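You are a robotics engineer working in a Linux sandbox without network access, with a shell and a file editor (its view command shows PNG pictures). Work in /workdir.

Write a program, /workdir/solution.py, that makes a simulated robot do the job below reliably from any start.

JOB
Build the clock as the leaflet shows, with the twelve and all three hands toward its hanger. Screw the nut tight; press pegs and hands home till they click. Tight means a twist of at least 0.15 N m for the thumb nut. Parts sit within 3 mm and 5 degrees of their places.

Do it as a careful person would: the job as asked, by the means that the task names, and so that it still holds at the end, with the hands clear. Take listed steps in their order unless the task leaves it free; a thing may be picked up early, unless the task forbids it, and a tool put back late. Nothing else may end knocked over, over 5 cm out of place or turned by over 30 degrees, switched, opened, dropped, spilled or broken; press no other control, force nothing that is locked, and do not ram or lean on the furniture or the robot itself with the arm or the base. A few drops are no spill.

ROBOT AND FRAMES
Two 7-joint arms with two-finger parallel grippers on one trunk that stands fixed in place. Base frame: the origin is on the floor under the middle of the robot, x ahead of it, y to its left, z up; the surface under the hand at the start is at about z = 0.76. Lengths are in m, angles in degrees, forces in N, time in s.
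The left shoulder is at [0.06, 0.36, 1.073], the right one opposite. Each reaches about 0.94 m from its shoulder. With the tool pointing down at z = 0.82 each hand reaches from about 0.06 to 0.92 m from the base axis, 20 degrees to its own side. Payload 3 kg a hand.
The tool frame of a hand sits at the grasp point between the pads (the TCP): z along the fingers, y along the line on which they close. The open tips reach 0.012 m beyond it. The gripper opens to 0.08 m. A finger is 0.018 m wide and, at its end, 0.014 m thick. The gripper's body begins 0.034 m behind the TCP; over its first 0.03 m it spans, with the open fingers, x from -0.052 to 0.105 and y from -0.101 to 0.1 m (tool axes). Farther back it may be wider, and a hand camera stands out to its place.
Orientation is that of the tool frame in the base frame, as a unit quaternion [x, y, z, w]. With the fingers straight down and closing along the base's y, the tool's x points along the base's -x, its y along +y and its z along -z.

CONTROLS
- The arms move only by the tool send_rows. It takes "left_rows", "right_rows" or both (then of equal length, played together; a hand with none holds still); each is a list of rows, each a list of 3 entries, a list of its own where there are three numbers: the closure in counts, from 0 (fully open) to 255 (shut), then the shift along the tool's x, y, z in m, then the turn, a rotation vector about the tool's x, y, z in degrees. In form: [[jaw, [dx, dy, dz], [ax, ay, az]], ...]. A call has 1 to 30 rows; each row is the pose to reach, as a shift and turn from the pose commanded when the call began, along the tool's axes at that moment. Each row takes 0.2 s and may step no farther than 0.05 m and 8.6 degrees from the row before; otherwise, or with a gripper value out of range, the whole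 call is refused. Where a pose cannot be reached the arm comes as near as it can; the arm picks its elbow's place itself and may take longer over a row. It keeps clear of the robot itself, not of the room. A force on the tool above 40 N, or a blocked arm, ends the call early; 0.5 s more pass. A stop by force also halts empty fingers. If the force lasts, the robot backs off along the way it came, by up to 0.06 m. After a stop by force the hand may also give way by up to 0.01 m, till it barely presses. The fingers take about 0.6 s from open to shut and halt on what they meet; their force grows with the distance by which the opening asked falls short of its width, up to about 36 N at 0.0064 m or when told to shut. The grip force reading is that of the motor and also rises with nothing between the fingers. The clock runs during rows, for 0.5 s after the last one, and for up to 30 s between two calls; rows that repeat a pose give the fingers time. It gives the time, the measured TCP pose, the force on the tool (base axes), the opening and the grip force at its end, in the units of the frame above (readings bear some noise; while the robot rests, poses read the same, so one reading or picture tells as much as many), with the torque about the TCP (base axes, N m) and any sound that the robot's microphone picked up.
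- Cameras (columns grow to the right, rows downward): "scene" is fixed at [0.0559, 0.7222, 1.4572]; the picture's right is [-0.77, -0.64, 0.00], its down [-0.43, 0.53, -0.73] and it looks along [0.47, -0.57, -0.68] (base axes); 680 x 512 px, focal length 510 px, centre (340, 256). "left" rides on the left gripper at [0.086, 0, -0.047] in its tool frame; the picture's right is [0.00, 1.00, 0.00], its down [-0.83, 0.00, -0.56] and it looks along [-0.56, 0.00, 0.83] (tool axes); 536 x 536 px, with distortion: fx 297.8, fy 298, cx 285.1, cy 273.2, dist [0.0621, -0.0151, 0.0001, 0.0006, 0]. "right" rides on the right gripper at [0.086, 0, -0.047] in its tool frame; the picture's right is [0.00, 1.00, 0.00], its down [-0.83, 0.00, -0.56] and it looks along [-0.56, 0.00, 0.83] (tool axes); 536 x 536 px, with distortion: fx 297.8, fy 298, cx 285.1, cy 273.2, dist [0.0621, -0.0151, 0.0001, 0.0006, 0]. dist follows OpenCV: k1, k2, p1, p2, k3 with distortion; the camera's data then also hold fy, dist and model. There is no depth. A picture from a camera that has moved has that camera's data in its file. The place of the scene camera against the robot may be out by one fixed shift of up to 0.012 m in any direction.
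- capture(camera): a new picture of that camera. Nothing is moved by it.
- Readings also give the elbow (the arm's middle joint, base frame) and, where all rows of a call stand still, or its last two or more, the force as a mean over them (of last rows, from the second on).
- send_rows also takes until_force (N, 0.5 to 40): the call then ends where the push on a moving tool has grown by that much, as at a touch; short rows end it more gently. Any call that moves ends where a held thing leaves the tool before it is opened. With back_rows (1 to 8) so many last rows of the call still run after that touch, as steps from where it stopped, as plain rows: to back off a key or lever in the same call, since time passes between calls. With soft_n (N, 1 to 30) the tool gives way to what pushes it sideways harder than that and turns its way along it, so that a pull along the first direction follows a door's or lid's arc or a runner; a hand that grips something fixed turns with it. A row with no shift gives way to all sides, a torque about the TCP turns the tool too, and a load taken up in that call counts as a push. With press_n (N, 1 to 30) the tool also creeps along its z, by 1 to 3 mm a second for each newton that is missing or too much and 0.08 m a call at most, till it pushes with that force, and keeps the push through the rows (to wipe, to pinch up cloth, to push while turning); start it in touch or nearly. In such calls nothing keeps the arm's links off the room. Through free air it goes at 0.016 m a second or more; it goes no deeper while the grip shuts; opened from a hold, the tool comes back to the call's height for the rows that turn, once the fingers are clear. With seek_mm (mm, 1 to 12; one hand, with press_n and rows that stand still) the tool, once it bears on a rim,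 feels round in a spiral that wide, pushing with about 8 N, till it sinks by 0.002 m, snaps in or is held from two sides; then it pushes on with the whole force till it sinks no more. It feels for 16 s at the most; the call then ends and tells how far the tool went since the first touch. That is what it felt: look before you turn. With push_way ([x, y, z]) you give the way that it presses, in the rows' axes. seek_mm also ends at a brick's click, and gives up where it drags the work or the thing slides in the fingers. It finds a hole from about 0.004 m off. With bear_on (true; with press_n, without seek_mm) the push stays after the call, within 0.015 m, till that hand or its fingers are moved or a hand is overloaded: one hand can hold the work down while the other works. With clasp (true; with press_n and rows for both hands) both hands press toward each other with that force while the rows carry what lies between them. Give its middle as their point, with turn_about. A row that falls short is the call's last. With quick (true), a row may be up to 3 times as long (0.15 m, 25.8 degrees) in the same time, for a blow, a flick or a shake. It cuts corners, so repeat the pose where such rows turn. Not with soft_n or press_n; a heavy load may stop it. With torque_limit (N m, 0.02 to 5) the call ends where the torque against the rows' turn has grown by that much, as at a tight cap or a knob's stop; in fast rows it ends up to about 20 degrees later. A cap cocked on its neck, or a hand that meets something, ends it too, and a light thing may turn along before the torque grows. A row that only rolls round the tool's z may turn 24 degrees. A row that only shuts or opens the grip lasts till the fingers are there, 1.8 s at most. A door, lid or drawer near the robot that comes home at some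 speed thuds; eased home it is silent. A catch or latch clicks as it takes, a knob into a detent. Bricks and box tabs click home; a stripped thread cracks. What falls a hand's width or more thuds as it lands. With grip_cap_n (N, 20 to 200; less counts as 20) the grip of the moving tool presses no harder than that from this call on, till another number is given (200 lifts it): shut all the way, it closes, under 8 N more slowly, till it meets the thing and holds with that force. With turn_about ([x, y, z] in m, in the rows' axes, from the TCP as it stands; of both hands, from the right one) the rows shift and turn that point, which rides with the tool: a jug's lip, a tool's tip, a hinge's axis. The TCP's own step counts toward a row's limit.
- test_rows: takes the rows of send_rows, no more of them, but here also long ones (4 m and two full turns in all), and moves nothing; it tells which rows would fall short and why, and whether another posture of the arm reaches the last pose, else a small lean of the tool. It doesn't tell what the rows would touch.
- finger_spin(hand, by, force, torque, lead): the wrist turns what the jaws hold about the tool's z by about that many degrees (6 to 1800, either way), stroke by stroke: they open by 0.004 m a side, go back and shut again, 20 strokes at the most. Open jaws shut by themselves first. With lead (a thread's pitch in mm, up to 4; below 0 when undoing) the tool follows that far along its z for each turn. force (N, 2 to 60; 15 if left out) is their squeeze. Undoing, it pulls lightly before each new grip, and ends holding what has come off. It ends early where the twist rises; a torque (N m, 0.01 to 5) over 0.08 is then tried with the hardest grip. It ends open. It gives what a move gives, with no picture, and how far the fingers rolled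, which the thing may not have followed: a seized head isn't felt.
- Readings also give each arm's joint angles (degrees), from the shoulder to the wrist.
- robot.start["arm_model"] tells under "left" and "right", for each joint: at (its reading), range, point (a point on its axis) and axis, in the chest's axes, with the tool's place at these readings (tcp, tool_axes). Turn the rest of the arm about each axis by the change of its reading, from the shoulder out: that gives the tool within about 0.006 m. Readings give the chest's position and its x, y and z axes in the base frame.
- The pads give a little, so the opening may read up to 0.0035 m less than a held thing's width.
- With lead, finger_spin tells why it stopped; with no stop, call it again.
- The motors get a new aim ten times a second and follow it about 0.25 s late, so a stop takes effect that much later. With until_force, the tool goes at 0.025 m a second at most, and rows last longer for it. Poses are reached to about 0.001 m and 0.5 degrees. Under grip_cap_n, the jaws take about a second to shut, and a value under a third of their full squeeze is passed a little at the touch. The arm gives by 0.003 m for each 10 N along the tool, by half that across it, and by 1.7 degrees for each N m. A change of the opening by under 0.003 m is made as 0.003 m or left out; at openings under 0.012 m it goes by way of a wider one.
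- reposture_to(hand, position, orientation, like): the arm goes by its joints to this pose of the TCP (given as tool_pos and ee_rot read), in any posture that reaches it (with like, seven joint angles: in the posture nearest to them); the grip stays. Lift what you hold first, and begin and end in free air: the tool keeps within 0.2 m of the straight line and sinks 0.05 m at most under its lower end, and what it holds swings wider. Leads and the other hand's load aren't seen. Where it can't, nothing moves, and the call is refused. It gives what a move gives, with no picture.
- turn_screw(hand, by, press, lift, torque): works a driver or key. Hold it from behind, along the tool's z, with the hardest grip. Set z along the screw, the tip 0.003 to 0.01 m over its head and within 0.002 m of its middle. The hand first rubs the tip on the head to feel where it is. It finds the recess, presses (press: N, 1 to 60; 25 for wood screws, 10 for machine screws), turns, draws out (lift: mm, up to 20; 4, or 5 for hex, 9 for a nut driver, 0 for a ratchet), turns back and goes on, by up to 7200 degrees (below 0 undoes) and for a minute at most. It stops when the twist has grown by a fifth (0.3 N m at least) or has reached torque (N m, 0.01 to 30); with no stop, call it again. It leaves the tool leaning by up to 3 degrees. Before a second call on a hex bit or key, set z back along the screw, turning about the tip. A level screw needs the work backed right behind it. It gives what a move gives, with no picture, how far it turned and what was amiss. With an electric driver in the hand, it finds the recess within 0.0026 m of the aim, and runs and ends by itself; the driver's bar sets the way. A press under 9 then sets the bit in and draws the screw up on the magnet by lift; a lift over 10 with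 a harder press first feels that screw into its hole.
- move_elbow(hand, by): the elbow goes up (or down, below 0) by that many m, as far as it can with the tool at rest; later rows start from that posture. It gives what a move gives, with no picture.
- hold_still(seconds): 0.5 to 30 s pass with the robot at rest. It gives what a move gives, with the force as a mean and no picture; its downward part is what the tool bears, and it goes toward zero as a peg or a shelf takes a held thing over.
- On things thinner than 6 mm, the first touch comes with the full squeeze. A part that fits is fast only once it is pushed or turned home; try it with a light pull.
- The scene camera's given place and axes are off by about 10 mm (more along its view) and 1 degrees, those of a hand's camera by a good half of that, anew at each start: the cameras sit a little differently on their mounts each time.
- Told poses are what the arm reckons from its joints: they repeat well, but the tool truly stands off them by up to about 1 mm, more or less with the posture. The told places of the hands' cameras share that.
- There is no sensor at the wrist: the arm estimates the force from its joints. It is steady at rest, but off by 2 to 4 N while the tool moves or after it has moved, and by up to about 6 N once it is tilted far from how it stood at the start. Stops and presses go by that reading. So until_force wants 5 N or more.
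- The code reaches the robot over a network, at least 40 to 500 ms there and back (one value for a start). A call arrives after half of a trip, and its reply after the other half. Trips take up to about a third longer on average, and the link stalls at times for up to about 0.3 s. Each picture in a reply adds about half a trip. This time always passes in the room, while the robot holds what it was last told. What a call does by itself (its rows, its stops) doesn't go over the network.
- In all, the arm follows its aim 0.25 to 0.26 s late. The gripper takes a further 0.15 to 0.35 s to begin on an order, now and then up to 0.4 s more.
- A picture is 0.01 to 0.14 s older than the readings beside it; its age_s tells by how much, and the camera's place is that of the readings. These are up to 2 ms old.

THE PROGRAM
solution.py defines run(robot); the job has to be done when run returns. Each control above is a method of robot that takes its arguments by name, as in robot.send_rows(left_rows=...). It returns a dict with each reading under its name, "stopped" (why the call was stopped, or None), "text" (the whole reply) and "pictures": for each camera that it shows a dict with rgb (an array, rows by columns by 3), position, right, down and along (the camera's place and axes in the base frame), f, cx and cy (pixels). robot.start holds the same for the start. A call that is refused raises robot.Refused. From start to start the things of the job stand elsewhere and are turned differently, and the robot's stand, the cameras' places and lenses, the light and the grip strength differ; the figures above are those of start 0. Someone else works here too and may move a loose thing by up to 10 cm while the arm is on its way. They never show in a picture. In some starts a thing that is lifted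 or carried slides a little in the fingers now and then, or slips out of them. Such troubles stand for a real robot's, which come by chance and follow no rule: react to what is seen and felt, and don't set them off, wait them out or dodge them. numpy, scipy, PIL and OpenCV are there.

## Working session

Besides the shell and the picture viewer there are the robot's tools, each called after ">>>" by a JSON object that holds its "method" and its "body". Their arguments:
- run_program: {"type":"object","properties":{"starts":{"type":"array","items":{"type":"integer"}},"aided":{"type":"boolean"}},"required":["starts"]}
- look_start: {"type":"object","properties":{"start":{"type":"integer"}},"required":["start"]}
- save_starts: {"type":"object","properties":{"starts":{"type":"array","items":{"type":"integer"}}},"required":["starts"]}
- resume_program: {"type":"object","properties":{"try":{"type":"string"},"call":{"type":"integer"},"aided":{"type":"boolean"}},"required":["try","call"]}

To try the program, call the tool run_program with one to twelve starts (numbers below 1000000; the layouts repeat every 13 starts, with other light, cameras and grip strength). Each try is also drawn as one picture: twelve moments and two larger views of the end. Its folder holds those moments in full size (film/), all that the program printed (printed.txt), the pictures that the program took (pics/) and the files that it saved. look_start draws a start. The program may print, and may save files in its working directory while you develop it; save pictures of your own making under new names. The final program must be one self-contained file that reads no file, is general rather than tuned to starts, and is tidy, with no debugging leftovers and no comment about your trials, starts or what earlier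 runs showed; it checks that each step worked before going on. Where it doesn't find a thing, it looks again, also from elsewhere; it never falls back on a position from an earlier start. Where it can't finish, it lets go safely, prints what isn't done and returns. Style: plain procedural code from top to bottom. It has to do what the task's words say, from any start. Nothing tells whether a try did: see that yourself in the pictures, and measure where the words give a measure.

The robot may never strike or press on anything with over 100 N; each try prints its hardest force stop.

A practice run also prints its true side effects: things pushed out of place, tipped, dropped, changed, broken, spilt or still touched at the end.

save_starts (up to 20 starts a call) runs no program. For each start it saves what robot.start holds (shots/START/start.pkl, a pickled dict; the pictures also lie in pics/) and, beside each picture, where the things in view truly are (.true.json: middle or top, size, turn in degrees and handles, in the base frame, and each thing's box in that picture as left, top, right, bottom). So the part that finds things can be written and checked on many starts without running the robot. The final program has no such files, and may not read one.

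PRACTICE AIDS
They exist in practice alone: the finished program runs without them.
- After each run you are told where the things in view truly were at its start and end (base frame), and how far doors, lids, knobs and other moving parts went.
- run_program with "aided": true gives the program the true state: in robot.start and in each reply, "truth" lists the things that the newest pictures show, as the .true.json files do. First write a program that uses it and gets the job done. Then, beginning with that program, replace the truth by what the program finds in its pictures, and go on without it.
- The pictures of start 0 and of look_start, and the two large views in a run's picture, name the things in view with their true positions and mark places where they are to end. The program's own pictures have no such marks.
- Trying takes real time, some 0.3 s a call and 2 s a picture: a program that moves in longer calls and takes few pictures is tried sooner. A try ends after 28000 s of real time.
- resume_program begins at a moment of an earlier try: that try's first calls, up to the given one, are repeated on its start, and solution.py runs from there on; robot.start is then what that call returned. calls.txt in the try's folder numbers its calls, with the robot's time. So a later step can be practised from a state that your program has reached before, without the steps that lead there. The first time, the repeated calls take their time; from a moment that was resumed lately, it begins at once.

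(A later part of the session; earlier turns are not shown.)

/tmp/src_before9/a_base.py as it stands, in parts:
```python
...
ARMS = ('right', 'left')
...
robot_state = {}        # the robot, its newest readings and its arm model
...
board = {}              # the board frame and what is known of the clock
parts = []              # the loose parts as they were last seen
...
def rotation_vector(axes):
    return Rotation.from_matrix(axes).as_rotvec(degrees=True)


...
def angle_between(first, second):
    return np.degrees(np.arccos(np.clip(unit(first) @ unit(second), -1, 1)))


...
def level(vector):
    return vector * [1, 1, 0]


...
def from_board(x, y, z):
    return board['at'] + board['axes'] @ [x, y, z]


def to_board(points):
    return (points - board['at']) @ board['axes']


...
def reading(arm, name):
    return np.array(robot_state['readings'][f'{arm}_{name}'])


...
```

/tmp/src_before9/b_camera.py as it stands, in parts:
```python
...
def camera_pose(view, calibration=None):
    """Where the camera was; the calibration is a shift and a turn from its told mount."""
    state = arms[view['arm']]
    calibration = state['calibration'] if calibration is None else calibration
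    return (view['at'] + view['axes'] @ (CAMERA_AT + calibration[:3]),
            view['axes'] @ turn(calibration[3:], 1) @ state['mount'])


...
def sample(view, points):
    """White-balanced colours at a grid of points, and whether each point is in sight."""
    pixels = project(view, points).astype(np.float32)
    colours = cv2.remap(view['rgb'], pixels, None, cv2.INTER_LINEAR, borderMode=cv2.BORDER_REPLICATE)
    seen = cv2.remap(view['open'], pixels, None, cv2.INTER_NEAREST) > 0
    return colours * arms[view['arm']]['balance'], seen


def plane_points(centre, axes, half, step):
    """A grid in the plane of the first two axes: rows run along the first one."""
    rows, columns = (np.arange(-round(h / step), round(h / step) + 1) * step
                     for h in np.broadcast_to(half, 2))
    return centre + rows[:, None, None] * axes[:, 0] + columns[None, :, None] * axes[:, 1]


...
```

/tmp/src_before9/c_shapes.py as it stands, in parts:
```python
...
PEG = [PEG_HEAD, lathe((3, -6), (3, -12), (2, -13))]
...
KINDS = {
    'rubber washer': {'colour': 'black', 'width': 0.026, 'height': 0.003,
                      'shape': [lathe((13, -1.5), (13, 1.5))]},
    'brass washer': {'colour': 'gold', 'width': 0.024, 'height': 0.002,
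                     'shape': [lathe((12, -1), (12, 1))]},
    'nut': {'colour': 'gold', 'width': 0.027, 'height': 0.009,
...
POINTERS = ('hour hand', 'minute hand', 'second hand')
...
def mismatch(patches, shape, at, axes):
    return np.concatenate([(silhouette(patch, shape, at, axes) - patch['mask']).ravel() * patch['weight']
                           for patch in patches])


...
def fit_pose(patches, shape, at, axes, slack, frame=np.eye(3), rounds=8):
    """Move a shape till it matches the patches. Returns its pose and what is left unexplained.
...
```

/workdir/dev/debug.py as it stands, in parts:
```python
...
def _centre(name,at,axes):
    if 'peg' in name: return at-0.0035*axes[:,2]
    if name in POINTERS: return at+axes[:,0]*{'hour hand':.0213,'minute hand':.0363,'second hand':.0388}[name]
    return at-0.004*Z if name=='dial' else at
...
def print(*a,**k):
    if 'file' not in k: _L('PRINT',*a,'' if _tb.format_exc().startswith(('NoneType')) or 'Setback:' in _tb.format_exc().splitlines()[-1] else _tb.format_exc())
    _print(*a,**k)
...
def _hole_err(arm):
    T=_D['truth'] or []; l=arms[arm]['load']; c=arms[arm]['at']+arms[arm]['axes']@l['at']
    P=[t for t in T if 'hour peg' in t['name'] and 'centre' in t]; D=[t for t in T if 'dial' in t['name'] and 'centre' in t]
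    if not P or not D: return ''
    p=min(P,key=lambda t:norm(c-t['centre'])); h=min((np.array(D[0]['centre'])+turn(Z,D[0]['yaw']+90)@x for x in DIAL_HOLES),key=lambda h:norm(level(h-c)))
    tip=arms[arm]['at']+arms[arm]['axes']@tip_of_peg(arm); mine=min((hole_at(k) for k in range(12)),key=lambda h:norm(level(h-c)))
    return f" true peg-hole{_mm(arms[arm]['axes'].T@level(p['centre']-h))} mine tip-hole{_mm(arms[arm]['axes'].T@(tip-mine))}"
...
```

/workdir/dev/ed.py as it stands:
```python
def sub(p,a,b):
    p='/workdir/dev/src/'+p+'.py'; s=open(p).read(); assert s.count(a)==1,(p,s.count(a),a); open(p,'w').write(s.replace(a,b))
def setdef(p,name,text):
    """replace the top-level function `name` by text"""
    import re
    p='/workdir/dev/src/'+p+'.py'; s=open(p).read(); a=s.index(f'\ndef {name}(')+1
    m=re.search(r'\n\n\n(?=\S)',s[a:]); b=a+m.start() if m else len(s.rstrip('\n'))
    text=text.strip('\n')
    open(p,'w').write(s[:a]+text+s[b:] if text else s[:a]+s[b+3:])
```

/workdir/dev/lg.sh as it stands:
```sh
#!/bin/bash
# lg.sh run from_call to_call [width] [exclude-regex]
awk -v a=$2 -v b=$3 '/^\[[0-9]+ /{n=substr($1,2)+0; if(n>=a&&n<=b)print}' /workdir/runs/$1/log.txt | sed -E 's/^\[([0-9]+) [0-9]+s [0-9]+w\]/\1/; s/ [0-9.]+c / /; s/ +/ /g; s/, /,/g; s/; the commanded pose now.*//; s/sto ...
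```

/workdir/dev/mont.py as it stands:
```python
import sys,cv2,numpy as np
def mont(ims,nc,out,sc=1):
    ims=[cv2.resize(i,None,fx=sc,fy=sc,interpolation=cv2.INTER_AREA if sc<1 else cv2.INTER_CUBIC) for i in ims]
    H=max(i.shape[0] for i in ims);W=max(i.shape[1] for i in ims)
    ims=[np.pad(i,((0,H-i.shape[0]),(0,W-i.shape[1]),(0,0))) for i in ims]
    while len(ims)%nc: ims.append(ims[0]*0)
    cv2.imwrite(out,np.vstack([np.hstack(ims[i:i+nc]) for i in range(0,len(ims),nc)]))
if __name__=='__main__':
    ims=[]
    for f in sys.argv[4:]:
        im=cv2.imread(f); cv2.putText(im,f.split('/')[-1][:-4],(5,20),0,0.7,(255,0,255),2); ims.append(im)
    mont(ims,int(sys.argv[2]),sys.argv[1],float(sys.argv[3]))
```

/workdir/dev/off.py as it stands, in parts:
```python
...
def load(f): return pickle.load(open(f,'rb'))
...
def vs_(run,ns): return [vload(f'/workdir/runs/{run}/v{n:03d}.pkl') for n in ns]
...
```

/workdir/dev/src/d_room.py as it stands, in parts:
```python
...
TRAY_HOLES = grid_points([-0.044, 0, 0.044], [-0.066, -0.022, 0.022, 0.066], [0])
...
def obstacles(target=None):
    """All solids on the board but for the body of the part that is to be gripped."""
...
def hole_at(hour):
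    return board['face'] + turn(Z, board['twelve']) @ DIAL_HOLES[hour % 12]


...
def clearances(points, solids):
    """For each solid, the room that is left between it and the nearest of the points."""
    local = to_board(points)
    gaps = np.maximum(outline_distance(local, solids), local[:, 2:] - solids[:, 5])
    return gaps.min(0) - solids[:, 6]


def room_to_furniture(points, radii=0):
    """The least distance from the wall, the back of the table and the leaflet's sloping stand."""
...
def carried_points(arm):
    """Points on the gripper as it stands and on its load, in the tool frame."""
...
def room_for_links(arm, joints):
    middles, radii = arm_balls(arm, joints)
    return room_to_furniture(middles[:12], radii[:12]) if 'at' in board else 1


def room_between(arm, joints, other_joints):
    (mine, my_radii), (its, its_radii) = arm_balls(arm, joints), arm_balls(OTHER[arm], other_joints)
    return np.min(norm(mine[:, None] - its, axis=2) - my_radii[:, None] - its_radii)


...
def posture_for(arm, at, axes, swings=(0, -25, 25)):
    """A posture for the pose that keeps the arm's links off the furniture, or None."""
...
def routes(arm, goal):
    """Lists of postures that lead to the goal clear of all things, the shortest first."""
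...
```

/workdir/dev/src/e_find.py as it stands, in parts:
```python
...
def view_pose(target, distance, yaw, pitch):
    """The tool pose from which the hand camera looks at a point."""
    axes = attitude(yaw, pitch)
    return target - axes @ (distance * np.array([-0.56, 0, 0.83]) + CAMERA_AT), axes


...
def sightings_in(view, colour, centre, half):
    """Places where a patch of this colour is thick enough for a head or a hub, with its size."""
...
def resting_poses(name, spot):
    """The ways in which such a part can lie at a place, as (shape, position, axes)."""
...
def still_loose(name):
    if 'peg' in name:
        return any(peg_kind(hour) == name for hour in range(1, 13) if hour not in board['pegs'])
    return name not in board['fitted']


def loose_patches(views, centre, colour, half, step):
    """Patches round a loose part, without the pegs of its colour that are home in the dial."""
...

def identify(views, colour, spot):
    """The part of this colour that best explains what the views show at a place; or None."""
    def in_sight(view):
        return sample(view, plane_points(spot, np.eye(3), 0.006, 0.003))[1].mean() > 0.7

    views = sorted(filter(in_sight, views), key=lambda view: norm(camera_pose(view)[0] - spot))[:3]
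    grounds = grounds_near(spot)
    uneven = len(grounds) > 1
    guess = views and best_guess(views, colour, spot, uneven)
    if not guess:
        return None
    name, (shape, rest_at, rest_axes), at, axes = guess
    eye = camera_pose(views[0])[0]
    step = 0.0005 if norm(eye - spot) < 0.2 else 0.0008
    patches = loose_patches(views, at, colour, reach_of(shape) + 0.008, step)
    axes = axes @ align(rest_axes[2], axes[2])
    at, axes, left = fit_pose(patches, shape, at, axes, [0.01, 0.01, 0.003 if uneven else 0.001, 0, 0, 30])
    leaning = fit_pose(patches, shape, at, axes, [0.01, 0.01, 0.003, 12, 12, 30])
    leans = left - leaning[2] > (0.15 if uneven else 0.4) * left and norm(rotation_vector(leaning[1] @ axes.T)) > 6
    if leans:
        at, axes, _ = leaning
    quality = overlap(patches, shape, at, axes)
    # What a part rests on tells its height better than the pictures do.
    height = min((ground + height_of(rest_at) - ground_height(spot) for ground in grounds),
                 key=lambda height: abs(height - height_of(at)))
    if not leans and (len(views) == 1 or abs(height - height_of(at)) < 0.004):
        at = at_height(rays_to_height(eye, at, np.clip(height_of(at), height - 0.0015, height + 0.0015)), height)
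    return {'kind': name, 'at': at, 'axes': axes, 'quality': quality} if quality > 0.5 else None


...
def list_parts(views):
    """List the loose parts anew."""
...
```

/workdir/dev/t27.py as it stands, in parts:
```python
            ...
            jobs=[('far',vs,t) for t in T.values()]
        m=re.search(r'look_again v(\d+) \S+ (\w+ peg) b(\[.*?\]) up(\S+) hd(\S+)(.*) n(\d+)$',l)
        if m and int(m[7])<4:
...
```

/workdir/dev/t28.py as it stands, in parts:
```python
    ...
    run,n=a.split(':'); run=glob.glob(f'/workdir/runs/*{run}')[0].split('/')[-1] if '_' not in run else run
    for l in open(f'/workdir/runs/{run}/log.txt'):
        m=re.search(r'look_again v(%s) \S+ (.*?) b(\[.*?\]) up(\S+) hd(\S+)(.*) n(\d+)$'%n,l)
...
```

View /tmp/o.png

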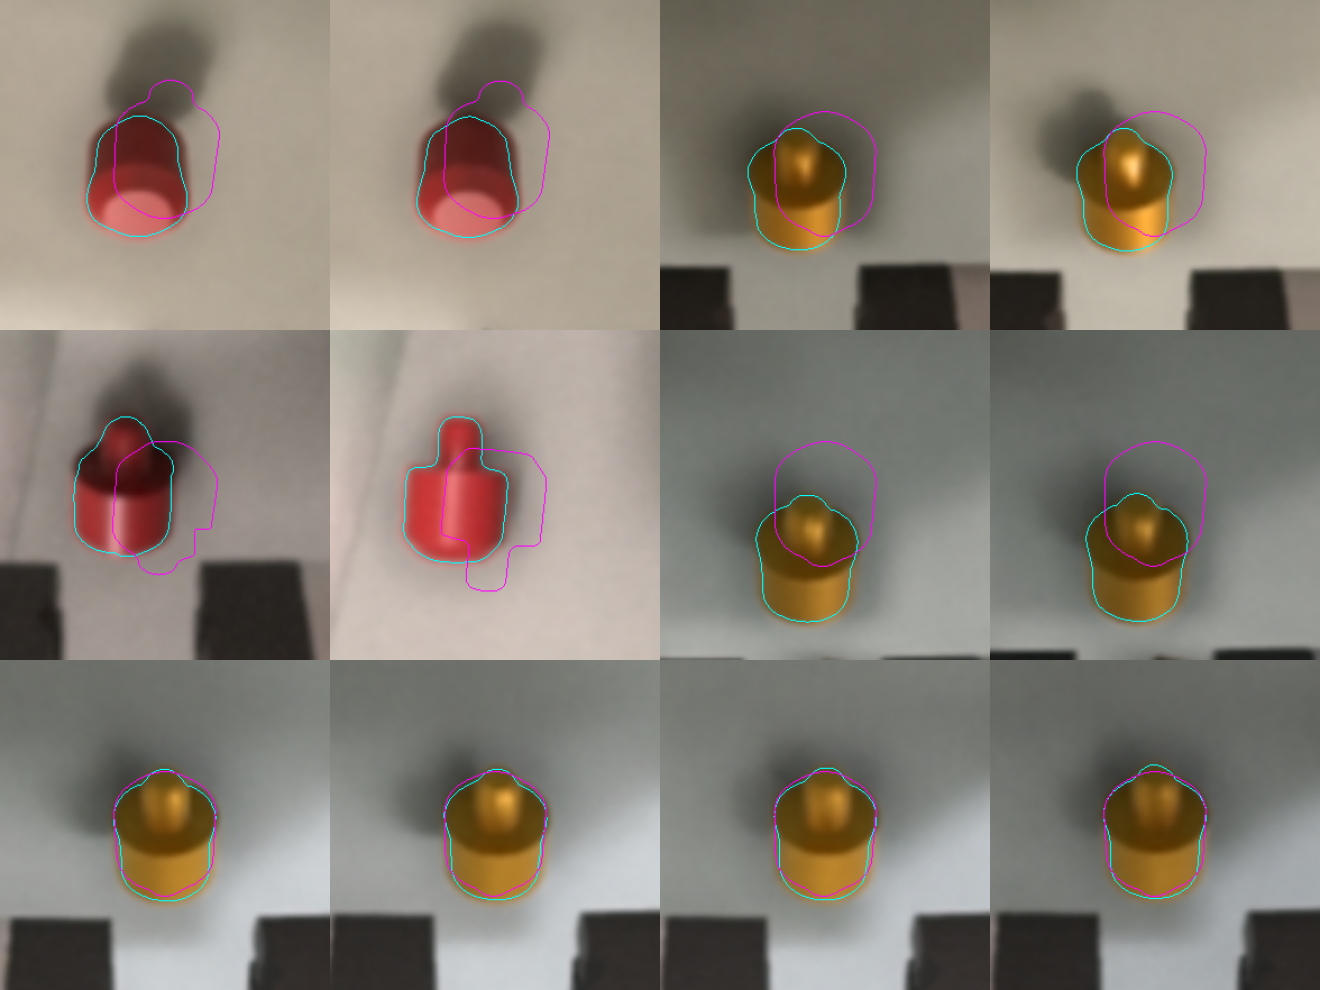

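```bash
cd /workdir/dev; cat > t29.py <<'E'
exec(open('off.py').read())
import re,functools
def centre(name,at,axes): return at-0.0035*axes[:,2]
def old_views(views, spot):
    return sorted([v for v in views if sample(v, plane_points(spot, np.eye(3), 0.006, 0.003))[1].mean() > 0.7], key=lambda view: norm(camera_pose(view)[0] - spot))[:3]
exec(open(sys.argv[1]).read())   # CONFIGS: name -> setup()
out={}
for run in sys.argv[2:]:
    for l in open(f'/workdir/runs/{run}/log.txt'):
        m=re.search(r'look_again v(\d+) \S+ (\w+ peg) b(\[.*?\]) up(\S+) hd(\S+)(.*) n(\d+)$',l)
        if not m or int(m[7])>6: continue
        n,k=int(m[1]),int(m[7]); vs=vs_(run,range(n-k+1,n+1)); s=from_board(*np.array(eval(m[3]))/1000); col=KINDS[m[2]]['colour']
        T=[min([t for t in v['truth'] if 'hour peg' in t['name']],key=lambda t:norm(s-t['centre'])) for v in vs]; t=T[-1]
        if max(norm(np.subtract(u['centre'],t['centre'])) for u in T)>0.0015 or norm(s-t['centre'])>0.015: continue
        if t['tilt']<10 and k>2 and min(norm(level(s-from_board(*h))) for h in TRAY_HOLES)<0.005: continue
        spots=[x[1] for x in sightings_in(vs[-1],col,s,0.025)]
        if not spots: continue
        spot=min(spots,key=lambda x:norm(x-s))
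        for name,setup in CONFIGS.items():
            setup(); t0=time.process_time()
            p=identify(vs[-1:],col,spot)
            if p and k>1: p=identify(vs,col,p['at']) or p
            if p:
                e=(centre(p['kind'],p['at'],p['axes'])-t['centre'])*1000; tilt=angle_between(p['axes'][:,2],Z)
                bad=abs(tilt-t['tilt'])>22 or norm(e[:2])>2.3 or p['kind']!=m[2]
            else: e=np.zeros(3); tilt=-1; bad=True
            out.setdefault(name,[]).append((run,n,k,bad,round(tilt),t['tilt'],e.round(1).tolist(),time.process_time()-t0))
pickle.dump(out,open(f'/tmp/t29_{sys.argv[2]}.pkl','wb'))
E
cat > t29s.py <<'E'
import pickle,glob,sys,numpy as np
out={}
for f in glob.glob('/tmp/t29_0*.pkl'):
    for k,v in pickle.load(open(f,'rb')).items(): out.setdefault(k,[]).extend(v)
for k,v in out.items():
    print(k,len(v),'bad n1',sum(x[3] for x in v if x[2]==1),'n2',sum(x[3] for x in v if x[2]==2),'n3+',sum(x[3] for x in v if x[2]>2),'cpu %.2f'%np.mean([x[-1] for x in v]))
    if k in sys.argv:
        for x in v:
            if x[3]: print('   ',x[0][-3:],*x[1:3],*x[4:7])
E
python - <<'E'
exec(open('ed.py').read())
sub('e_find','''def identify(views, colour, spot):
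    """The part of this colour that best explains what the views show at a place; or None."""
    def in_sight(view):
        return sample(view, plane_points(spot, np.eye(3), 0.006, 0.003))[1].mean() > 0.7

    views = sorted(filter(in_sight, views), key=lambda view: norm(camera_pose(view)[0] - spot))[:3]
''','''def best_views(views, spot):
    """The three nearest views that show a place; of those from one side, only the newest."""
    chosen = []
    for view in reversed(views):
        eye = camera_pose(view)[0]
        in_sight = sample(view, plane_points(spot, np.eye(3), 0.006, 0.003))[1].mean() > 0.7
        if in_sight and all(norm(eye - other) > 0.03 for other, _ in chosen):
            chosen.append((eye, view))
    return [view for _, view in sorted(chosen, key=lambda choice: norm(choice[0] - spot))[:3]]


def identify(views, colour, spot):
    """The part of this colour that best explains what the views show at a place; or None."""
    views = best_views(views, spot)
''')
E
cat > /tmp/cfg1.py <<'E'
new_views=best_views; _rp=resting_poses
def mk(views,h,centred):
    def bg(views, colour, spot, uneven):
        guesses = []
        for name, kind in KINDS.items():
            if kind['colour'] != colour or not still_loose(name) or name in POINTERS: continue
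            patches = loose_patches(views, spot, colour, 0.028, 0.001)
            blank = sum(np.sum((patch['mask'] * patch['weight']) ** 2) for patch in patches)
            hc=lambda shape,at,axes: h if shape is PEG and abs(axes[2,2])>0.1 else 1
            poses=resting_poses(name, spot)
            if centred: poses=[(p[0],*fit_pose(patches,*p,[.01,.01,0,0,0,0],rounds=centred)[:2]) for p in poses]
            tried = []
            for pose in sorted(poses,key=lambda pose: np.sum(mismatch(patches, *pose) ** 2) * np.sqrt(hc(*pose))):
                if len(tried) < (4 if centred else 6) and all(norm(rotation_vector(pose[2] @ other.T)) > 25 for other in tried):
                    tried.append(pose[2])
                    at, axes, left = fit_pose(patches, *pose, [0.01, 0.01, 0.004 if uneven else 0.001, 1, 1, 30], rounds=5)
                    guesses.append((blank - left * hc(*pose), name, pose, at, axes))
        return max(guesses, key=lambda guess: guess[0])[1:] if guesses else None
    def setup(): globals().update(best_views=views,best_guess=bg)
    return setup
CONFIGS={'old':mk(old_views,1,0),'v1.8':mk(new_views,1.8,0),'c1':mk(new_views,1,2),'c1.3':mk(new_views,1.3,2),'c1.8':mk(new_views,1.8,2)}
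E
rm -f /tmp/t29_0*.pkl; export OMP_NUM_THREADS=1
(python t29.py /tmp/cfg1.py 037_start125 037_start126 037_start129 > /tmp/a.txt 2>&1 &) ; timeout 560 python t29.py /tmp/cfg1.py 037_start130 037_start135 037_start136; cat /tmp/a.txt; python t29s.py
```

```text
old 313 bad n1 9 n2 22 n3+ 19 cpu 0.10
v1.8 313 bad n1 13 n2 14 n3+ 15 cpu 0.09
c1 313 bad n1 1 n2 0 n3+ 0 cpu 0.13
c1.3 313 bad n1 1 n2 0 n3+ 0 cpu 0.13
c1.8 313 bad n1 2 n2 0 n3+ 1 cpu 0.14
```

```bash
cd /workdir/dev; python - <<'E'
exec(open('ed.py').read())
setdef('e_find','handicap','')
setdef('e_find','best_guess','''
def best_guess(views, colour, spot, uneven):
    """The kind and the resting pose that explain the views best, with that pose roughly fitted."""
    guesses = []
    for name, kind in KINDS.items():
        if kind['colour'] != colour or not still_loose(name):
            continue
        half = 0.094 if name in POINTERS else 0.028
        patches = loose_patches(views, spot, colour, half, 0.001)
        blank = sum(np.sum((patch['mask'] * patch['weight']) ** 2) for patch in patches)
        poses, tried = resting_poses(name, spot), []
        if name not in POINTERS:
            poses = [(shape, fit_pose(patches, shape, at, axes, [0.01, 0.01, 0, 0, 0, 0], rounds=2)[0], axes)
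                     for shape, at, axes in poses]
        for pose in sorted(poses, key=lambda pose: np.sum(mismatch(patches, *pose) ** 2)):
            if len(tried) < 6 and all(norm(rotation_vector(pose[2] @ other.T)) > 25 for other in tried):
                tried.append(pose[2])
                slack = [0.01, 0.01, 0.004 if uneven else 0.001, 1, 1, 30]
                at, axes, left = fit_pose(patches, *pose, slack, rounds=5)
                # A loose peg nearly always lies on its side.
                unusual = pose[0] is PEG and abs(pose[2][2, 2]) > 0.1
                guesses.append((blank - left * (1.25 if unusual else 1), name, pose, at, axes))
    return max(guesses, key=lambda guess: guess[0])[1:] if guesses else None
''')
E
cat > t30.py <<'E'
# survey regression: all first surveys and later ones
exec(open('off.py').read())
import re
exec(open('debug.py').read().split("def _wrap")[0].split("def _centre")[1].join(["def _centre",""])); 
def _mm(v): return str((np.asarray(v)*1000).round(1).tolist())
for run in sys.argv[1:]:
    seen=0
    for l in open(f'/workdir/runs/{run}/log.txt'):
        m=re.search(r'(survey|list_parts) v(\d+)',l)
        if not m: continue
        n=int(m[2]); vs=vs_(run,range(n-4,n+1))
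        if n<25:
            d=load(f'/workdir/runs/{run}/v{n+1:03d}.pkl'); board.update(shaft=d['board']['shaft'],hanger=d['board']['hanger'])
        elif seen>3: continue
        seen+=1
        parts.clear(); t0=time.process_time(); list_parts(vs); T={tuple(t['centre']):t for v in vs for t in v['truth'] if 'centre' in t and any(k in t['name'] for k in ('peg','washer','nut','hand')) and 'tray' not in t['name']}
        msg=[]; hit=set()
        for p in parts:
            if p['kind']=='dial': continue
            c=_centre(p['kind'],p['at'],p['axes']); k=min(T,key=lambda k:norm(c-k)); t=T[k]; e=(c-k)*1000; tilt=angle_between(p['axes'][:,2],Z)
            if norm(e)<15: hit.add(k)
            key={'gold peg':'gold hour','red peg':'red hour'}.get(p['kind'],p['kind'])
            if norm(e)>3.5 or key not in t['name'] or 'peg' in p['kind'] and abs(tilt-t['tilt'])>22: msg.append(f"{p['kind']} b{_mm(to_board(p['at']))} q{p['quality']:.2f} tilt{tilt:.0f} | {t['name']} {t['tilt']} e{e.round(0)}")
        miss=[(t['name'],_mm(to_board(np.array(k)))) for k,t in T.items() if k not in hit and norm(level(k-board['shaft']))>0.04 and not any(norm(level(k-hole_at(h)))<0.004 for h in board['pegs'])]
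        print(run,n,len(parts),'cpu%.1f'%(time.process_time()-t0),'MISS' if miss else '',*miss); [print('     ',x) for x in msg]
E
export OMP_NUM_THREADS=1; (python t30.py 037_start125 037_start126 037_start127 037_start128 037_start129 037_start130 037_start135 037_start136 > /tmp/a.txt 2>&1 &) ; timeout 560 python t30.py 032_start117 032_start118 032_start119 032_start120 032_start121 032_start122 032_start123 032_start124 2>&1 | cut -c1-200; sleep 20; cut -c1-200 /tmp/a.txt
```

```text
032_start117 20 19 cpu14.7 
      second hand b[-201.8, 542.1, 5.0] q0.79 tilt0 | gold hour peg 90 e[ 18. 411.  -2.]
      minute hand b[-169.0, -10.3, 4.5] q0.77 tilt0 | gold hour peg 90 e[ 75. -21.  -3.]
032_start117 72 12 cpu10.2 
      second hand b[-201.6, 542.1, 5.0] q0.79 tilt0 | red hour peg 0 e[-57. 353. -34.]
      minute hand b[-168.9, -10.3, 4.5] q0.77 tilt0 | gold hour peg 90 e[ 26. -65.  -3.]
032_start117 80 12 cpu12.2 
      second hand b[-201.8, 542.2, 5.0] q0.78 tilt0 | red hour peg 0 e[-57. 354. -34.]
      minute hand b[-169.1, -10.3, 4.5] q0.77 tilt0 | gold hour peg 90 e[ 26. -65.  -3.]
032_start117 92 12 cpu9.4 
      second hand b[-201.8, 542.3, 5.0] q0.78 tilt0 | red hour peg 0 e[-57. 354. -34.]
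      minute hand b[-168.9, -10.2, 4.5] q0.77 tilt0 | gold hour peg 90 e[ 26. -65.  -3.]
032_start118 20 20 cpu16.2 
      second hand b[-191.0, 559.9, 5.0] q0.77 tilt0 | gold hour peg 90 e[ 25. 242.   7.]
      rubber washer b[-34.5, 608.5, 10.3] q0.68 tilt0 | gold hour peg 90 e[189. 329.  12.]
      minute hand b[-153.7, -13.3, 4.5] q0.76 tilt0 | thumb nut 0 e[-73.  24.   0.]
032_start118 52 16 cpu12.1 
      second hand b[-190.7, 559.6, 5.0] q0.77 tilt0 | gold hour peg 90 e[-42. 204.  -2.]
      minute hand b[-153.9, -13.2, 4.5] q0.76 tilt0 | thumb nut 0 e[-77.   9.   0.]
032_start118 106 11 cpu8.6 
      second hand b[-190.8, 559.7, 5.0] q0.77 tilt0 | gold hour peg 90 e[-42. 204.  -2.]
      minute hand b[-153.9, -13.2, 4.5] q0.76 tilt0 | gold hour peg 90 e[-80. -47.  -3.]
      hour hand b[27.8, 186.6, 4.5] q0.64 tilt0 | gold hour peg 0 e[ 11. -16. -35.]
032_start118 156 4 cpu8.7 
      gold peg b[6.8, 260.4, 43.0] q0.71 tilt0 | gold hour peg 13 e[ 1. -0. -4.]
      second hand b[-190.8, 559.4, 5.0] q0.77 tilt0 | gold hour peg 0 e[-104.  234.  -34.]
      minute hand b[-153.8, -13.4, 4.5] q0.76 tilt0 | hour hand 0 e[ -27. -113.    0.]
032_start119 20 19 cpu22.4 
      gold peg b[64.6, -88.6, 7.0] q0.74 tilt90 | gold hour peg 90 e[-4. -2. -0.]
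      gold peg b[-21.3, 339.1, 6.0] q0.79 tilt180 | gold hour peg 90 e[ 0. -2.  2.]
      second hand b[-137.0, 610.1, 6.5] q0.63 tilt90 | gold hour peg 90 e[-117.  231.   -4.]
032_start119 35 18 cpu17.8 
      gold peg b[-21.2, 339.3, 6.0] q0.83 tilt180 | gold hour peg 90 e[ 0. -2.  2.]
      second hand b[-136.1, 611.0, 5.0] q0.76 tilt0 | gold hour peg 90 e[-114.  231.   -2.]
      minute hand b[-193.5, -36.6, 4.5] q0.76 tilt0 | thumb nut 0 e[-94.  30.   0.]
032_start120 20 19 cpu19.7 
032_start120 50 16 cpu14.0 
032_start120 102 9 cpu10.8 
      gold peg b[-92.4, 163.1, 43.0] q0.62 tilt0 | gold hour peg 15 e[ 0. -1. -5.]
032_start120 134 4 cpu9.2 
032_start121 20 19 cpu17.4 
      second hand b[13.6, 362.1, 5.0] q0.78 tilt0 | gold hour peg 90 e[238. 106.  -2.]
      minute hand b[-125.5, -20.1, 4.5] q0.69 tilt0 | gold hour peg 90 e[ 34. -24.  -2.]
032_start121 42 16 cpu16.5 
      second hand b[13.4, 361.3, 5.0] q0.72 tilt0 | rubber washer 0 e[109. 151. -22.]
      minute hand b[-124.7, -20.0, 4.5] q0.74 tilt0 | gold hour peg 90 e[ 35. -23.  -2.]
032_start121 73 13 cpu22.2 
      second hand b[13.4, 361.8, 5.0] q0.75 tilt0 | red hour peg 0 e[ 37. 151. -34.]
      minute hand b[-125.2, -20.1, 4.5] q0.74 tilt0 | gold hour peg 90 e[ 34. -24.  -2.]
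032_start121 123 6 cpu12.0 
      second hand b[13.6, 361.8, 5.0] q0.77 tilt0 | red hour peg 0 e[109.  79. -34.]
      minute hand b[-124.9, -20.0, 4.5] q0.74 tilt0 | gold hour peg 90 e[-56. -64.  -2.]
032_start122 20 19 cpu16.0 
      second hand b[-191.0, 455.7, 5.0] q0.73 tilt0 | gold hour peg 90 e[ 41. 254.   7.]
      minute hand b[-125.7, -20.5, 4.5] q0.78 tilt0 | red hour peg 90 e[-30. -23.  -3.]
      hour hand b[-125.6, 84.5, 4.5] q0.81 tilt0 | gold hour peg 90 e[-35.  68.  -3.]
032_start122 68 12 cpu10.6 
      second hand b[-191.4, 455.4, 5.0] q0.75 tilt0 | gold hour peg 90 e[ 41. 253.   7.]
      minute hand b[-125.7, -20.7, 4.5] q0.77 tilt0 | red hour peg 90 e[-29. -19.  -3.]
      hour hand b[-125.8, 84.5, 4.5] q0.80 tilt0 | gold hour peg 90 e[-32.  66.  -3.]
032_start122 78 12 cpu10.1 
      second hand b[-191.3, 455.6, 5.0] q0.75 tilt0 | gold hour peg 90 e[ 41. 254.   7.]
      minute hand b[-126.0, -20.5, 4.5] q0.77 tilt0 | red hour peg 90 e[-30. -19.  -3.]
      hour hand b[-125.6, 84.5, 4.5] q0.81 tilt0 | gold hour peg 90 e[-30.  65.  -3.]
032_start122 127 4 cpu8.2 
      second hand b[-191.4, 455.4, 5.0] q0.72 tilt0 | gold hour peg 90 e[ 27. 143.  -2.]
      minute hand b[-125.4, -21.4, 4.5] q0.77 tilt0 | red hour peg 0 e[ -66. -211.  -35.]
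      hour hand b[-125.7, 84.4, 4.5] q0.80 tilt0 | gold hour peg 0 e[ -31. -100.  -35.]
032_start123 20 19 cpu20.0 
      second hand b[-135.5, 610.3, 5.0] q0.79 tilt0 | red hour peg 90 e[-234.  322.   -2.]
      hour hand b[-125.1, 84.1, 4.5] q0.73 tilt0 | gold hour peg 90 e[38. 73. -3.]
      minute hand b[-125.7, -21.0, 7.5] q0.58 tilt90 | gold hour peg 90 e[-34.  32.  -3.]
032_start123 73 12 cpu12.1 
      second hand b[-135.6, 610.7, 5.0] q0.77 tilt0 | red hour peg 2 e[ -4. 347. -35.]
      hour hand b[-125.1, 84.2, 4.5] q0.73 tilt0 | gold hour peg 90 e[-36.  72.  -3.]
      minute hand b[-125.7, -20.8, 7.5] q0.57 tilt90 | gold hour peg 90 e[-35.  36.  -3.]
032_start123 89 12 cpu13.6 
      second hand b[-135.6, 610.6, 5.0] q0.76 tilt0 | red hour peg 2 e[ -4. 347. -35.]
      hour hand b[-125.1, 84.1, 4.5] q0.73 tilt0 | gold hour peg 90 e[-36.  72.  -3.]
      minute hand b[-125.5, -20.9, 7.5] q0.57 tilt90 | gold hour peg 90 e[-35.  35.  -3.]
032_start123 117 8 cpu13.2 
      second hand b[-135.4, 610.4, 5.0] q0.80 tilt0 | red hour peg 0 e[-75. 275. -34.]
      hour hand b[-125.1, 84.2, 4.5] q0.73 tilt0 | gold hour peg 90 e[-36.  72.  -3.]
      minute hand b[-125.4, -20.7, 7.5] q0.57 tilt90 | gold hour peg 90 e[-35.  36.  -3.]
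032_start124 20 19 cpu15.8 
      second hand b[-223.2, 452.8, -2.5] q0.71 tilt90 | red hour peg 90 e[-364.  247.   -4.]
      minute hand b[-125.3, -20.6, 4.5] q0.73 tilt0 | gold hour peg 90 e[ 28. -37.  -3.]
      hour hand b[-125.2, 84.5, 4.5] q0.78 tilt0 | red hour peg 90 e[-48.  64.  -3.]
032_start124 32 18 cpu11.9 
      second hand b[-223.2, 452.7, -2.5] q0.70 tilt90 | rubber washer 0 e[-165.  266.  -33.]
      minute hand b[-125.4, -20.1, 4.5] q0.71 tilt0 | gold hour peg 90 e[ 32. -37.  -3.]
      hour hand b[-125.3, 84.9, 4.5] q0.77 tilt0 | red hour peg 90 e[-47.  61.  -3.]
032_start124 40 18 cpu12.1 
      second hand b[-223.2, 452.8, -2.5] q0.71 tilt90 | rubber washer 0 e[-165.  266.  -33.]
      minute hand b[-125.3, -20.2, 4.5] q0.71 tilt0 | gold hour peg 90 e[ 32. -37.  -3.]
      hour hand b[-125.2, 84.7, 4.5] q0.77 tilt0 | red hour peg 90 e[-47.  60.  -3.]
032_start124 48 18 cpu12.1 
      second hand b[-223.3, 452.8, -2.5] q0.70 tilt90 | rubber washer 0 e[-165.  266.  -33.]
      minute hand b[-125.5, -20.3, 4.5] q0.73 tilt0 | gold hour peg 90 e[ 31. -37.  -3.]
      hour hand b[-125.2, 84.6, 4.5] q0.75 tilt0 | red hour peg 90 e[-47.  60.  -3.]
037_start125 20 19 cpu16.2 
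      gold peg b[152.1, 5.2, -2.0] q0.74 tilt90 | gold hour peg 90 e[-3. -2. -0.]
      second hand b[-193.1, 548.7, 5.0] q0.78 tilt0 | gold hour peg 90 e[ 47. 527.   7.]
      hour hand b[-125.7, 84.1, 4.5] q0.78 tilt0 | gold hour peg 0 e[-82.  -4.  -8.]
      hour hand b[-223.0, 163.5, -1.5] q0.66 tilt90 | gold hour peg 90 e[-15. 112.  -3.]
037_start125 55 16 cpu16.4 
      second hand b[-193.2, 548.2, 5.0] q0.77 tilt0 | rubber washer 0 e[-121.  360.  -22.]
      hour hand b[-125.7, 84.1, 4.5] q0.77 tilt0 | gold hour peg 90 e[ 30. -59.  -3.]
      hour hand b[-222.9, 163.5, -1.5] q0.68 tilt90 | gold hour peg 90 e[-86.  51. -12.]
037_start125 86 14 cpu12.7 
      second hand b[-193.4, 548.3, 5.0] q0.77 tilt0 | rubber washer 0 e[-121.  360.  -22.]
      hour hand b[-125.8, 83.9, 4.5] q0.78 tilt0 | gold hour peg 90 e[ 30. -59.  -3.]
      hour hand b[-222.5, 163.0, -1.5] q0.69 tilt90 | gold hour peg 90 e[-71.  21. -12.]
037_start125 110 13 cpu14.9 
      second hand b[-193.1, 548.4, 5.0] q0.78 tilt0 | rubber washer 0 e[-121.  361.  -22.]
      hour hand b[-125.8, 83.8, 4.5] q0.78 tilt0 | gold hour peg 90 e[ 30. -59.  -3.]
      minute hand b[-223.1, 163.5, -1.5] q0.67 tilt90 | gold hour peg 90 e[-102.   54.  -12.]
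037_start126 20 19 cpu19.7 
      second hand b[-180.6, 429.0, 5.0] q0.76 tilt0 | gold hour peg 90 e[ -7. 121.  -2.]
      minute hand b[-125.3, -20.2, 4.5] q0.73 tilt0 | gold hour peg 90 e[ 34. -32.  -2.]
      hour hand b[-125.3, 84.6, 4.5] q0.79 tilt0 | gold hour peg 90 e[34. 88. -2.]
037_start126 67 14 cpu12.5 
      second hand b[-180.6, 429.3, 5.0] q0.77 tilt0 | gold hour peg 90 e[ -3. 120.  -2.]
      minute hand b[-125.3, -20.2, 4.5] q0.72 tilt0 | gold hour peg 90 e[ 34. -28.  -2.]
      hour hand b[-125.1, 84.9, 4.5] q0.78 tilt0 | gold hour peg 90 e[ 33. -60.  -2.]
037_start126 85 13 cpu10.6 
      second hand b[-180.3, 429.0, 5.0] q0.76 tilt0 | gold hour peg 90 e[ -3. 120.  -2.]
      minute hand b[-125.0, -20.1, 4.5] q0.72 tilt0 | gold hour peg 90 e[ 34. -28.  -2.]
      hour hand b[-125.1, 84.6, 4.5] q0.79 tilt0 | gold hour peg 90 e[ 33. -60.  -2.]
037_start127 20 19 cpu16.5 
      second hand b[-161.4, 587.9, 5.0] q0.80 tilt0 | gold hour peg 90 e[ 43. 441.   7.]
      minute hand b[-163.5, -29.5, 4.5] q0.76 tilt0 | thumb nut 0 e[-31.  60.   0.]
      hour hand b[-126.0, 84.1, 4.5] q0.79 tilt0 | gold hour peg 0 e[-82.  -3.  -8.]
037_start127 60 15 cpu11.5 
      second hand b[-161.5, 587.9, 5.0] q0.80 tilt0 | rubber washer 0 e[-118.  327.  -22.]
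      minute hand b[-163.9, -29.7, 4.5] q0.76 tilt0 | gold hour peg 90 e[64. 55. -3.]
      hour hand b[-125.8, 84.1, 4.5] q0.79 tilt0 | gold hour peg 90 e[ 33. -63.  -3.]
037_start127 88 12 cpu9.9 
      second hand b[-161.5, 587.7, 5.0] q0.78 tilt0 | red hour peg 0 e[-46. 327. -34.]
      minute hand b[-164.0, -29.3, 4.5] q0.77 tilt0 | gold hour peg 90 e[64. 56. -3.]
      hour hand b[-125.8, 84.4, 4.5] q0.79 tilt0 | gold hour peg 90 e[ 33. -63.  -3.]
037_start127 102 2 cpu3.7 MISS ('gold hour peg', '[-44.1, 66.0, 12.0]') ('gold hour peg', '[136.1, -26.7, -2.0]') ('gold hour peg', '[-194.8, -100.3, 7.0]') ('gold hour peg', '[-40.8, -106.0, 7.0]') (
      second hand b[-160.6, 587.5, 5.0] q0.76 tilt0 | red hour peg 0 e[-45. 327. -34.]
037_start128 20 19 cpu21.9 
      second hand b[-193.4, 425.2, 5.0] q0.75 tilt0 | red hour peg 90 e[-79. 123.  -2.]
      hour hand b[-125.5, 84.5, 4.5] q0.79 tilt0 | gold hour peg 90 e[-42.  69.  -3.]
      minute hand b[-221.7, -9.8, -1.5] q0.63 tilt90 | gold hour peg 90 e[-82.  46. -12.]
037_start129 20 19 cpu15.5 
      gold peg b[91.1, -188.2, 7.0] q0.87 tilt134 | gold hour peg 90 e[-4.  0.  2.]
      second hand b[-151.2, 566.2, 5.0] q0.69 tilt0 | red hour peg 90 e[ 51. 275.  -2.]
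      minute hand b[-125.8, -20.4, 4.5] q0.67 tilt0 | gold hour peg 90 e[76.  1. -3.]
      hour hand b[-125.2, 84.6, 4.5] q0.74 tilt0 | gold hour peg 0 e[-81.  -3.  -8.]
037_start129 58 15 cpu10.9 
      gold peg b[91.0, -188.0, 7.0] q0.89 tilt134 | gold hour peg 90 e[-4.  0.  2.]
      second hand b[-151.1, 566.1, 5.0] q0.69 tilt0 | red hour peg 90 e[ 51. 275.  -2.]
      hour hand b[-125.3, 84.5, 4.5] q0.75 tilt0 | gold hour peg 0 e[-82.  -3.  -8.]
      minute hand b[-125.5, -20.4, 4.5] q0.68 tilt0 | gold hour peg 90 e[76.  1. -3.]
037_start130 20 19 cpu14.8 
      second hand b[-201.2, 542.3, 5.0] q0.80 tilt0 | gold hour peg 90 e[ 16. 411.  -2.]
      hour hand b[-211.6, 98.6, 4.5] q0.79 tilt0 | gold hour peg 90 e[-1. 72. -3.]
      minute hand b[-169.2, -10.2, 4.5] q0.72 tilt0 | gold hour peg 90 e[ 75. -21.  -3.]
037_start130 28 19 cpu17.3 MISS ('gold hour peg', '[11.3, -407.1, -762.0]')
      second hand b[-201.0, 542.4, 5.0] q0.80 tilt0 | gold hour peg 90 e[-30. 458.  -2.]
      hour hand b[-211.6, 98.8, 4.5] q0.80 tilt0 | gold hour peg 90 e[-49. -44.  -3.]
      minute hand b[-169.7, -10.1, 4.5] q0.74 tilt0 | gold hour peg 0 e[-90.   6.  -8.]
      hour hand b[180.0, 320.7, -4.5] q0.50 tilt0 | gold hour peg 90 e[ 20. 211.  -3.]
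037_start130 124 4 cpu21.8 MISS ('gold hour peg', '[11.3, -407.1, -762.0]')
      second hand b[-200.8, 542.2, 5.0] q0.80 tilt0 | gold hour peg 1 e[-97. 291. -34.]
      hour hand b[-211.8, 97.7, 4.5] q0.68 tilt0 | gold hour peg 90 e[-58. -93.  -3.]
      minute hand b[-168.9, -10.1, 4.5] q0.71 tilt0 | gold hour peg 90 e[  18. -185.   -3.]
037_start130 137 3 cpu12.6 MISS ('gold hour peg', '[11.3, -407.1, -762.0]')
      second hand b[-200.8, 542.5, 5.0] q0.81 tilt0 | gold hour peg 0 e[-98. 291. -34.]
      hour hand b[-211.0, 98.5, 4.5] q0.79 tilt0 | gold hour peg 0 e[-115.  -86.  -35.]
      minute hand b[-168.9, -10.3, 4.5] q0.71 tilt0 | gold hour peg 0 e[ -40. -179.  -35.]
037_start135 20 19 cpu15.6 
      gold peg b[-94.1, -144.3, 6.0] q0.85 tilt180 | gold hour peg 90 e[-1. -3.  2.]
      second hand b[-192.7, 455.9, 5.0] q0.76 tilt0 | gold hour peg 90 e[ 42. 253.   7.]
      hour hand b[-125.4, 84.6, 4.5] q0.77 tilt0 | gold hour peg 90 e[-33.  67.  -3.]
      minute hand b[-125.3, -20.3, 4.5] q0.70 tilt0 | red hour peg 90 e[-29. -24.  -3.]
037_start135 27 19 cpu14.6 
      gold peg b[-94.4, -144.6, 6.0] q0.84 tilt180 | gold hour peg 90 e[-2. -3.  2.]
      second hand b[-192.9, 455.8, 5.0] q0.74 tilt0 | gold hour peg 90 e[ 41. 253.   7.]
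      minute hand b[-125.3, -20.6, 4.5] q0.69 tilt0 | red hour peg 90 e[-30. -24.  -3.]
      hour hand b[-125.4, 84.3, 4.5] q0.77 tilt0 | gold hour peg 90 e[-33.  67.  -3.]
037_start135 66 14 cpu12.0 
      gold peg b[-98.1, -143.1, 6.0] q0.85 tilt180 | gold hour peg 90 e[-1. -3.  2.]
      second hand b[-192.5, 455.6, 5.0] q0.75 tilt0 | gold hour peg 90 e[ 42. 253.   7.]
      hour hand b[-125.4, 84.4, 4.5] q0.77 tilt0 | gold hour peg 90 e[-30.  64.  -3.]
      minute hand b[-125.3, -20.5, 4.5] q0.68 tilt0 | red hour peg 90 e[-31. -28.  -3.]
037_start135 82 13 cpu11.3 
      gold peg b[-98.1, -143.2, 6.0] q0.86 tilt180 | gold hour peg 90 e[-1. -4.  2.]
      second hand b[-192.7, 455.8, 5.0] q0.74 tilt0 | gold hour peg 90 e[ 42. 253.   7.]
      minute hand b[-125.4, -20.6, 4.5] q0.70 tilt0 | red hour peg 90 e[-31. -28.  -3.]
      hour hand b[-125.4, 84.4, 4.5] q0.77 tilt0 | gold hour peg 90 e[-30.  64.  -3.]
037_start136 20 20 cpu16.6 
      second hand b[-135.8, 610.5, 5.0] q0.74 tilt0 | red hour peg 90 e[-234.  323.   -2.]
      hour hand b[196.1, 319.9, -4.5] q0.51 tilt0 | red hour peg 90 e[ 99.  49. -12.]
037_start136 44 16 cpu12.9 
      second hand b[-136.0, 610.7, 5.0] q0.75 tilt0 | rubber washer 0 e[-75. 346. -22.]
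037_start136 62 15 cpu12.5 
      second hand b[-136.3, 610.6, 5.0] q0.75 tilt0 | rubber washer 0 e[-76. 346. -22.]
037_start136 74 15 cpu10.9 
      second hand b[-135.7, 610.5, 5.0] q0.74 tilt0 | red hour peg 0 e[-192.  267.   -4.]
```

```bash
cd /workdir/dev; grep -n "PRINT\|attempt" ../runs/037_start130/log.txt | cut -c1-150 | tail -22; ./lg.sh 037_start130 575 612 170 'prior' | head -40
```

```text
155:[234 572s 628w] attempt v62 1.4c ==== set_peg 3 True
175:[267 628s 691w] attempt v68 1.2c ==== set_peg 6 True
208:[315 717s 780w] attempt v78 5.8c ==== set_peg 9 True
225:[336 752s 821w] attempt v82 3.2c ==== set_peg 1 True
242:[356 784s 860w] attempt v86 2.9c ==== set_peg 2 True
259:[377 817s 900w] attempt v90 2.7c ==== set_peg 4 True
288:[426 906s 992w] attempt v98 7.7c ==== set_peg 5 True
324:[482 998s 1098w] attempt v110 2.3c ==== set_peg 7 True
346:[518 1058s 1171w] attempt v117 1.1c ==== set_peg 8 True
352:[529 1074s 1186w] PRINT Setback: the fingers did not close on the gold peg. 
386:[587 1214s 1350w] attempt v132 41.3c ==== set_peg 10 True
393:[603 1254s 1385w] PRINT Setback: there is no free way for the right arm. 
407:[630 1319s 1446w] PRINT Setback: there is no free way for the right arm. 
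421:[657 1384s 1508w] PRINT Setback: there is no free way for the right arm. 
436:[684 1452s 1576w] PRINT Setback: there is no free way for the right arm. 
451:[711 1517s 1655w] PRINT Setback: there is no free way for the right arm. 
465:[738 1585s 1726w] PRINT Setback: there is no free way for the right arm. 
480:[765 1652s 1799w] PRINT Setback: there is no free way for the right arm. 
495:[792 1718s 1868w] PRINT Setback: there is no free way for the right arm. 
496:[792 1718s 1868w] attempt v222 188.9c ==== set_peg 11 False
499:[794 1722s 1870w] attempt v222 0.0c ==== draw_back None True
500:[794 1722s 1870w] PRINT Not done: peg 11, hour hand, minute hand, second hand. 
575 hand_over v130 right left
578 see_load v131 left hold[-0.1,-0.1,8.9] ax[ 0.01 -0. -1. ] gold peg b[-20.2,287.2,83.0] up1.00 hd-131.5 err[-1.5,-0.8,0.5] true yaw-17 tilt2
578 track_dial v131 [0.4226 0.1 0.8062] -0.14
580 left {'press_n': 7} [0.4493,0.1569,0.8279] F [0.3,1.7,6.1] gap 0.0126 []
580 touch_with_peg v131 0.8279 miss[-0.0,-0.2,0.2]
581 track_dial v132 [0.4223 0.0993 0.8062] -0.14
581 see_tip v132 left hold[-0.1,-0.1,9.0] ax[-0. 0. -1.] gold peg b[-30.4,281.8,50.2] up1.00 hd13.3 err[-0.7,-1.1,0.7] true yaw-17 tilt2 true peg-hole[-10.0,-0.7,-0.0] mi
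584 left {'press_n': 7} [0.4584,0.1616,0.8262] F [-1.6,2.1,4.9] gap 0.0126 []
584 touch_with_peg v132 0.8262 miss[0.1,0.3,2.0]
585 left {'press_n': 22} [0.4591,0.1619,0.8197] F [-5.0,3.7,21.0] gap 0.0126 ['heard: snap']
587 attempt v132 ==== set_peg 10 True
593 step_aside v134 left True
597 step_aside v135 right True
601 survey v137 
603 PRINT Setback: there is no free way for the right arm. 
610 step_aside v141 right True
```

```bash
cd /workdir/dev; cat > /tmp/t.py <<'E'
exec(open('/workdir/dev/off.py').read())
for n in (137,138):
    v=vs_('037_start130',[n])[0]; print(n,v['arm'],to_board(v['at']),[reading(h,'joint angles') for h in ARMS],board['at'])
for h in ARMS: robot_state['readings'][h+'_finger_gap']=0.08
stations = [(x, y, 0.24) for y in np.arange(-0.3, 0.7, 0.16) for x in (-0.14, 0.1)]
for x,y,distance in stations[:4]:
    arm='right'; points=carried_points(arm)
    for at,axes in [view_pose(from_board(x + (30 - pitch) * 0.002, y, 0), distance, yaw, pitch) for yaw in (0, -40, 40) for pitch in (30, 20, 10, 0)]:
        placed = points @ axes.T + at
        if clearances(placed, obstacles()).min() < 0.008 or room_to_furniture(placed) < 0.008: continue
        j=posture_for(arm,at,axes)
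        if j is not None:
            R=list(routes(arm,j)); print(x,y,at,j.round(),len(R),room_for_links(arm,j),room_to_furniture(placed),[min(room_between(arm,q,reading('left','joint angles')) for q in p) for s,p in R][:2]); break
E
python /tmp/t.py
```

```text
Traceback (most recent call last):
  File "/tmp/t.py", line 1, in <module>
    exec(open('/workdir/dev/off.py').read())
    ~~~~^^^^^^^^^^^^^^^^^^^^^^^^^^^^^^^^^^^^
  File "<string>", line 2, in <module>
ModuleNotFoundError: No module named 'mont'
```

```bash
cd /workdir/dev; PYTHONPATH=. python /tmp/t.py
```

```text
Traceback (most recent call last):
  File "/tmp/t.py", line 1, in <module>
    exec(open('/workdir/dev/off.py').read())
    ~~~~^^^^^^^^^^^^^^^^^^^^^^^^^^^^^^^^^^^^
  File "<string>", line 2, in <module>
  File "/workdir/dev/mont.py", line 1, in <module>
    import sys,cv2,numpy as np
ModuleNotFoundError: No module named 'cv2'
```

```bash
cd /workdir/dev; cp /tmp/t.py t31.py; python t31.py
```

```text
137 left [-0.0107  0.5197  0.2456] [array([  0.3, -33. ,  -0.3, 152.3,  -0.1,  60.7,  -0.1]), array([  3.3,  -1.5,  -7.1, 126.6,  -2.1,  84.7,  -2.9])] [ 0.4801 -0.1249  0.769 ]
138 right [-0.105  -0.3     0.1559] [array([ -8. ,  -7. ,  -1.2, 148.4,  -5.1,  68.3,  -6.1]), array([  3.3,  -1.5,  -7.1, 126.6,  -2.1,  84.7,  -2.9])] [ 0.4801 -0.1249  0.769 ]
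-0.14 -0.3 [ 0.3747 -0.4251  0.925 ] [ -9.  -7.   0. 148.  -5.  68.  -6.] 7 0.03980569284929188 0.008845726375682723 [np.float64(0.554914720515387), np.float64(0.5520825090985981)]
0.1 -0.3 [ 0.6071 -0.4247  0.9286] [ -6.  21.   0. 109.  -2.  70.  -5.] 0 0.015056751744384311 0.008902729472507493 []
-0.14 -0.13999999999999999 [ 0.3745 -0.2651  0.925 ] [ 13.  -6.   0. 148.   7.  68.   9.] 8 0.08763397560792195 0.16884572637568288 [np.float64(0.4545954853601504), np.float64(0.44863436321554484)]
0.1 -0.13999999999999999 [ 0.6069 -0.2647  0.9286] [  9.  22.   0. 108.   3.  70.   7.] 8 0.015060885937481505 0.07201205156563095 [np.float64(0.45977934134741777), np.float64(0.4546687811538853)]
```

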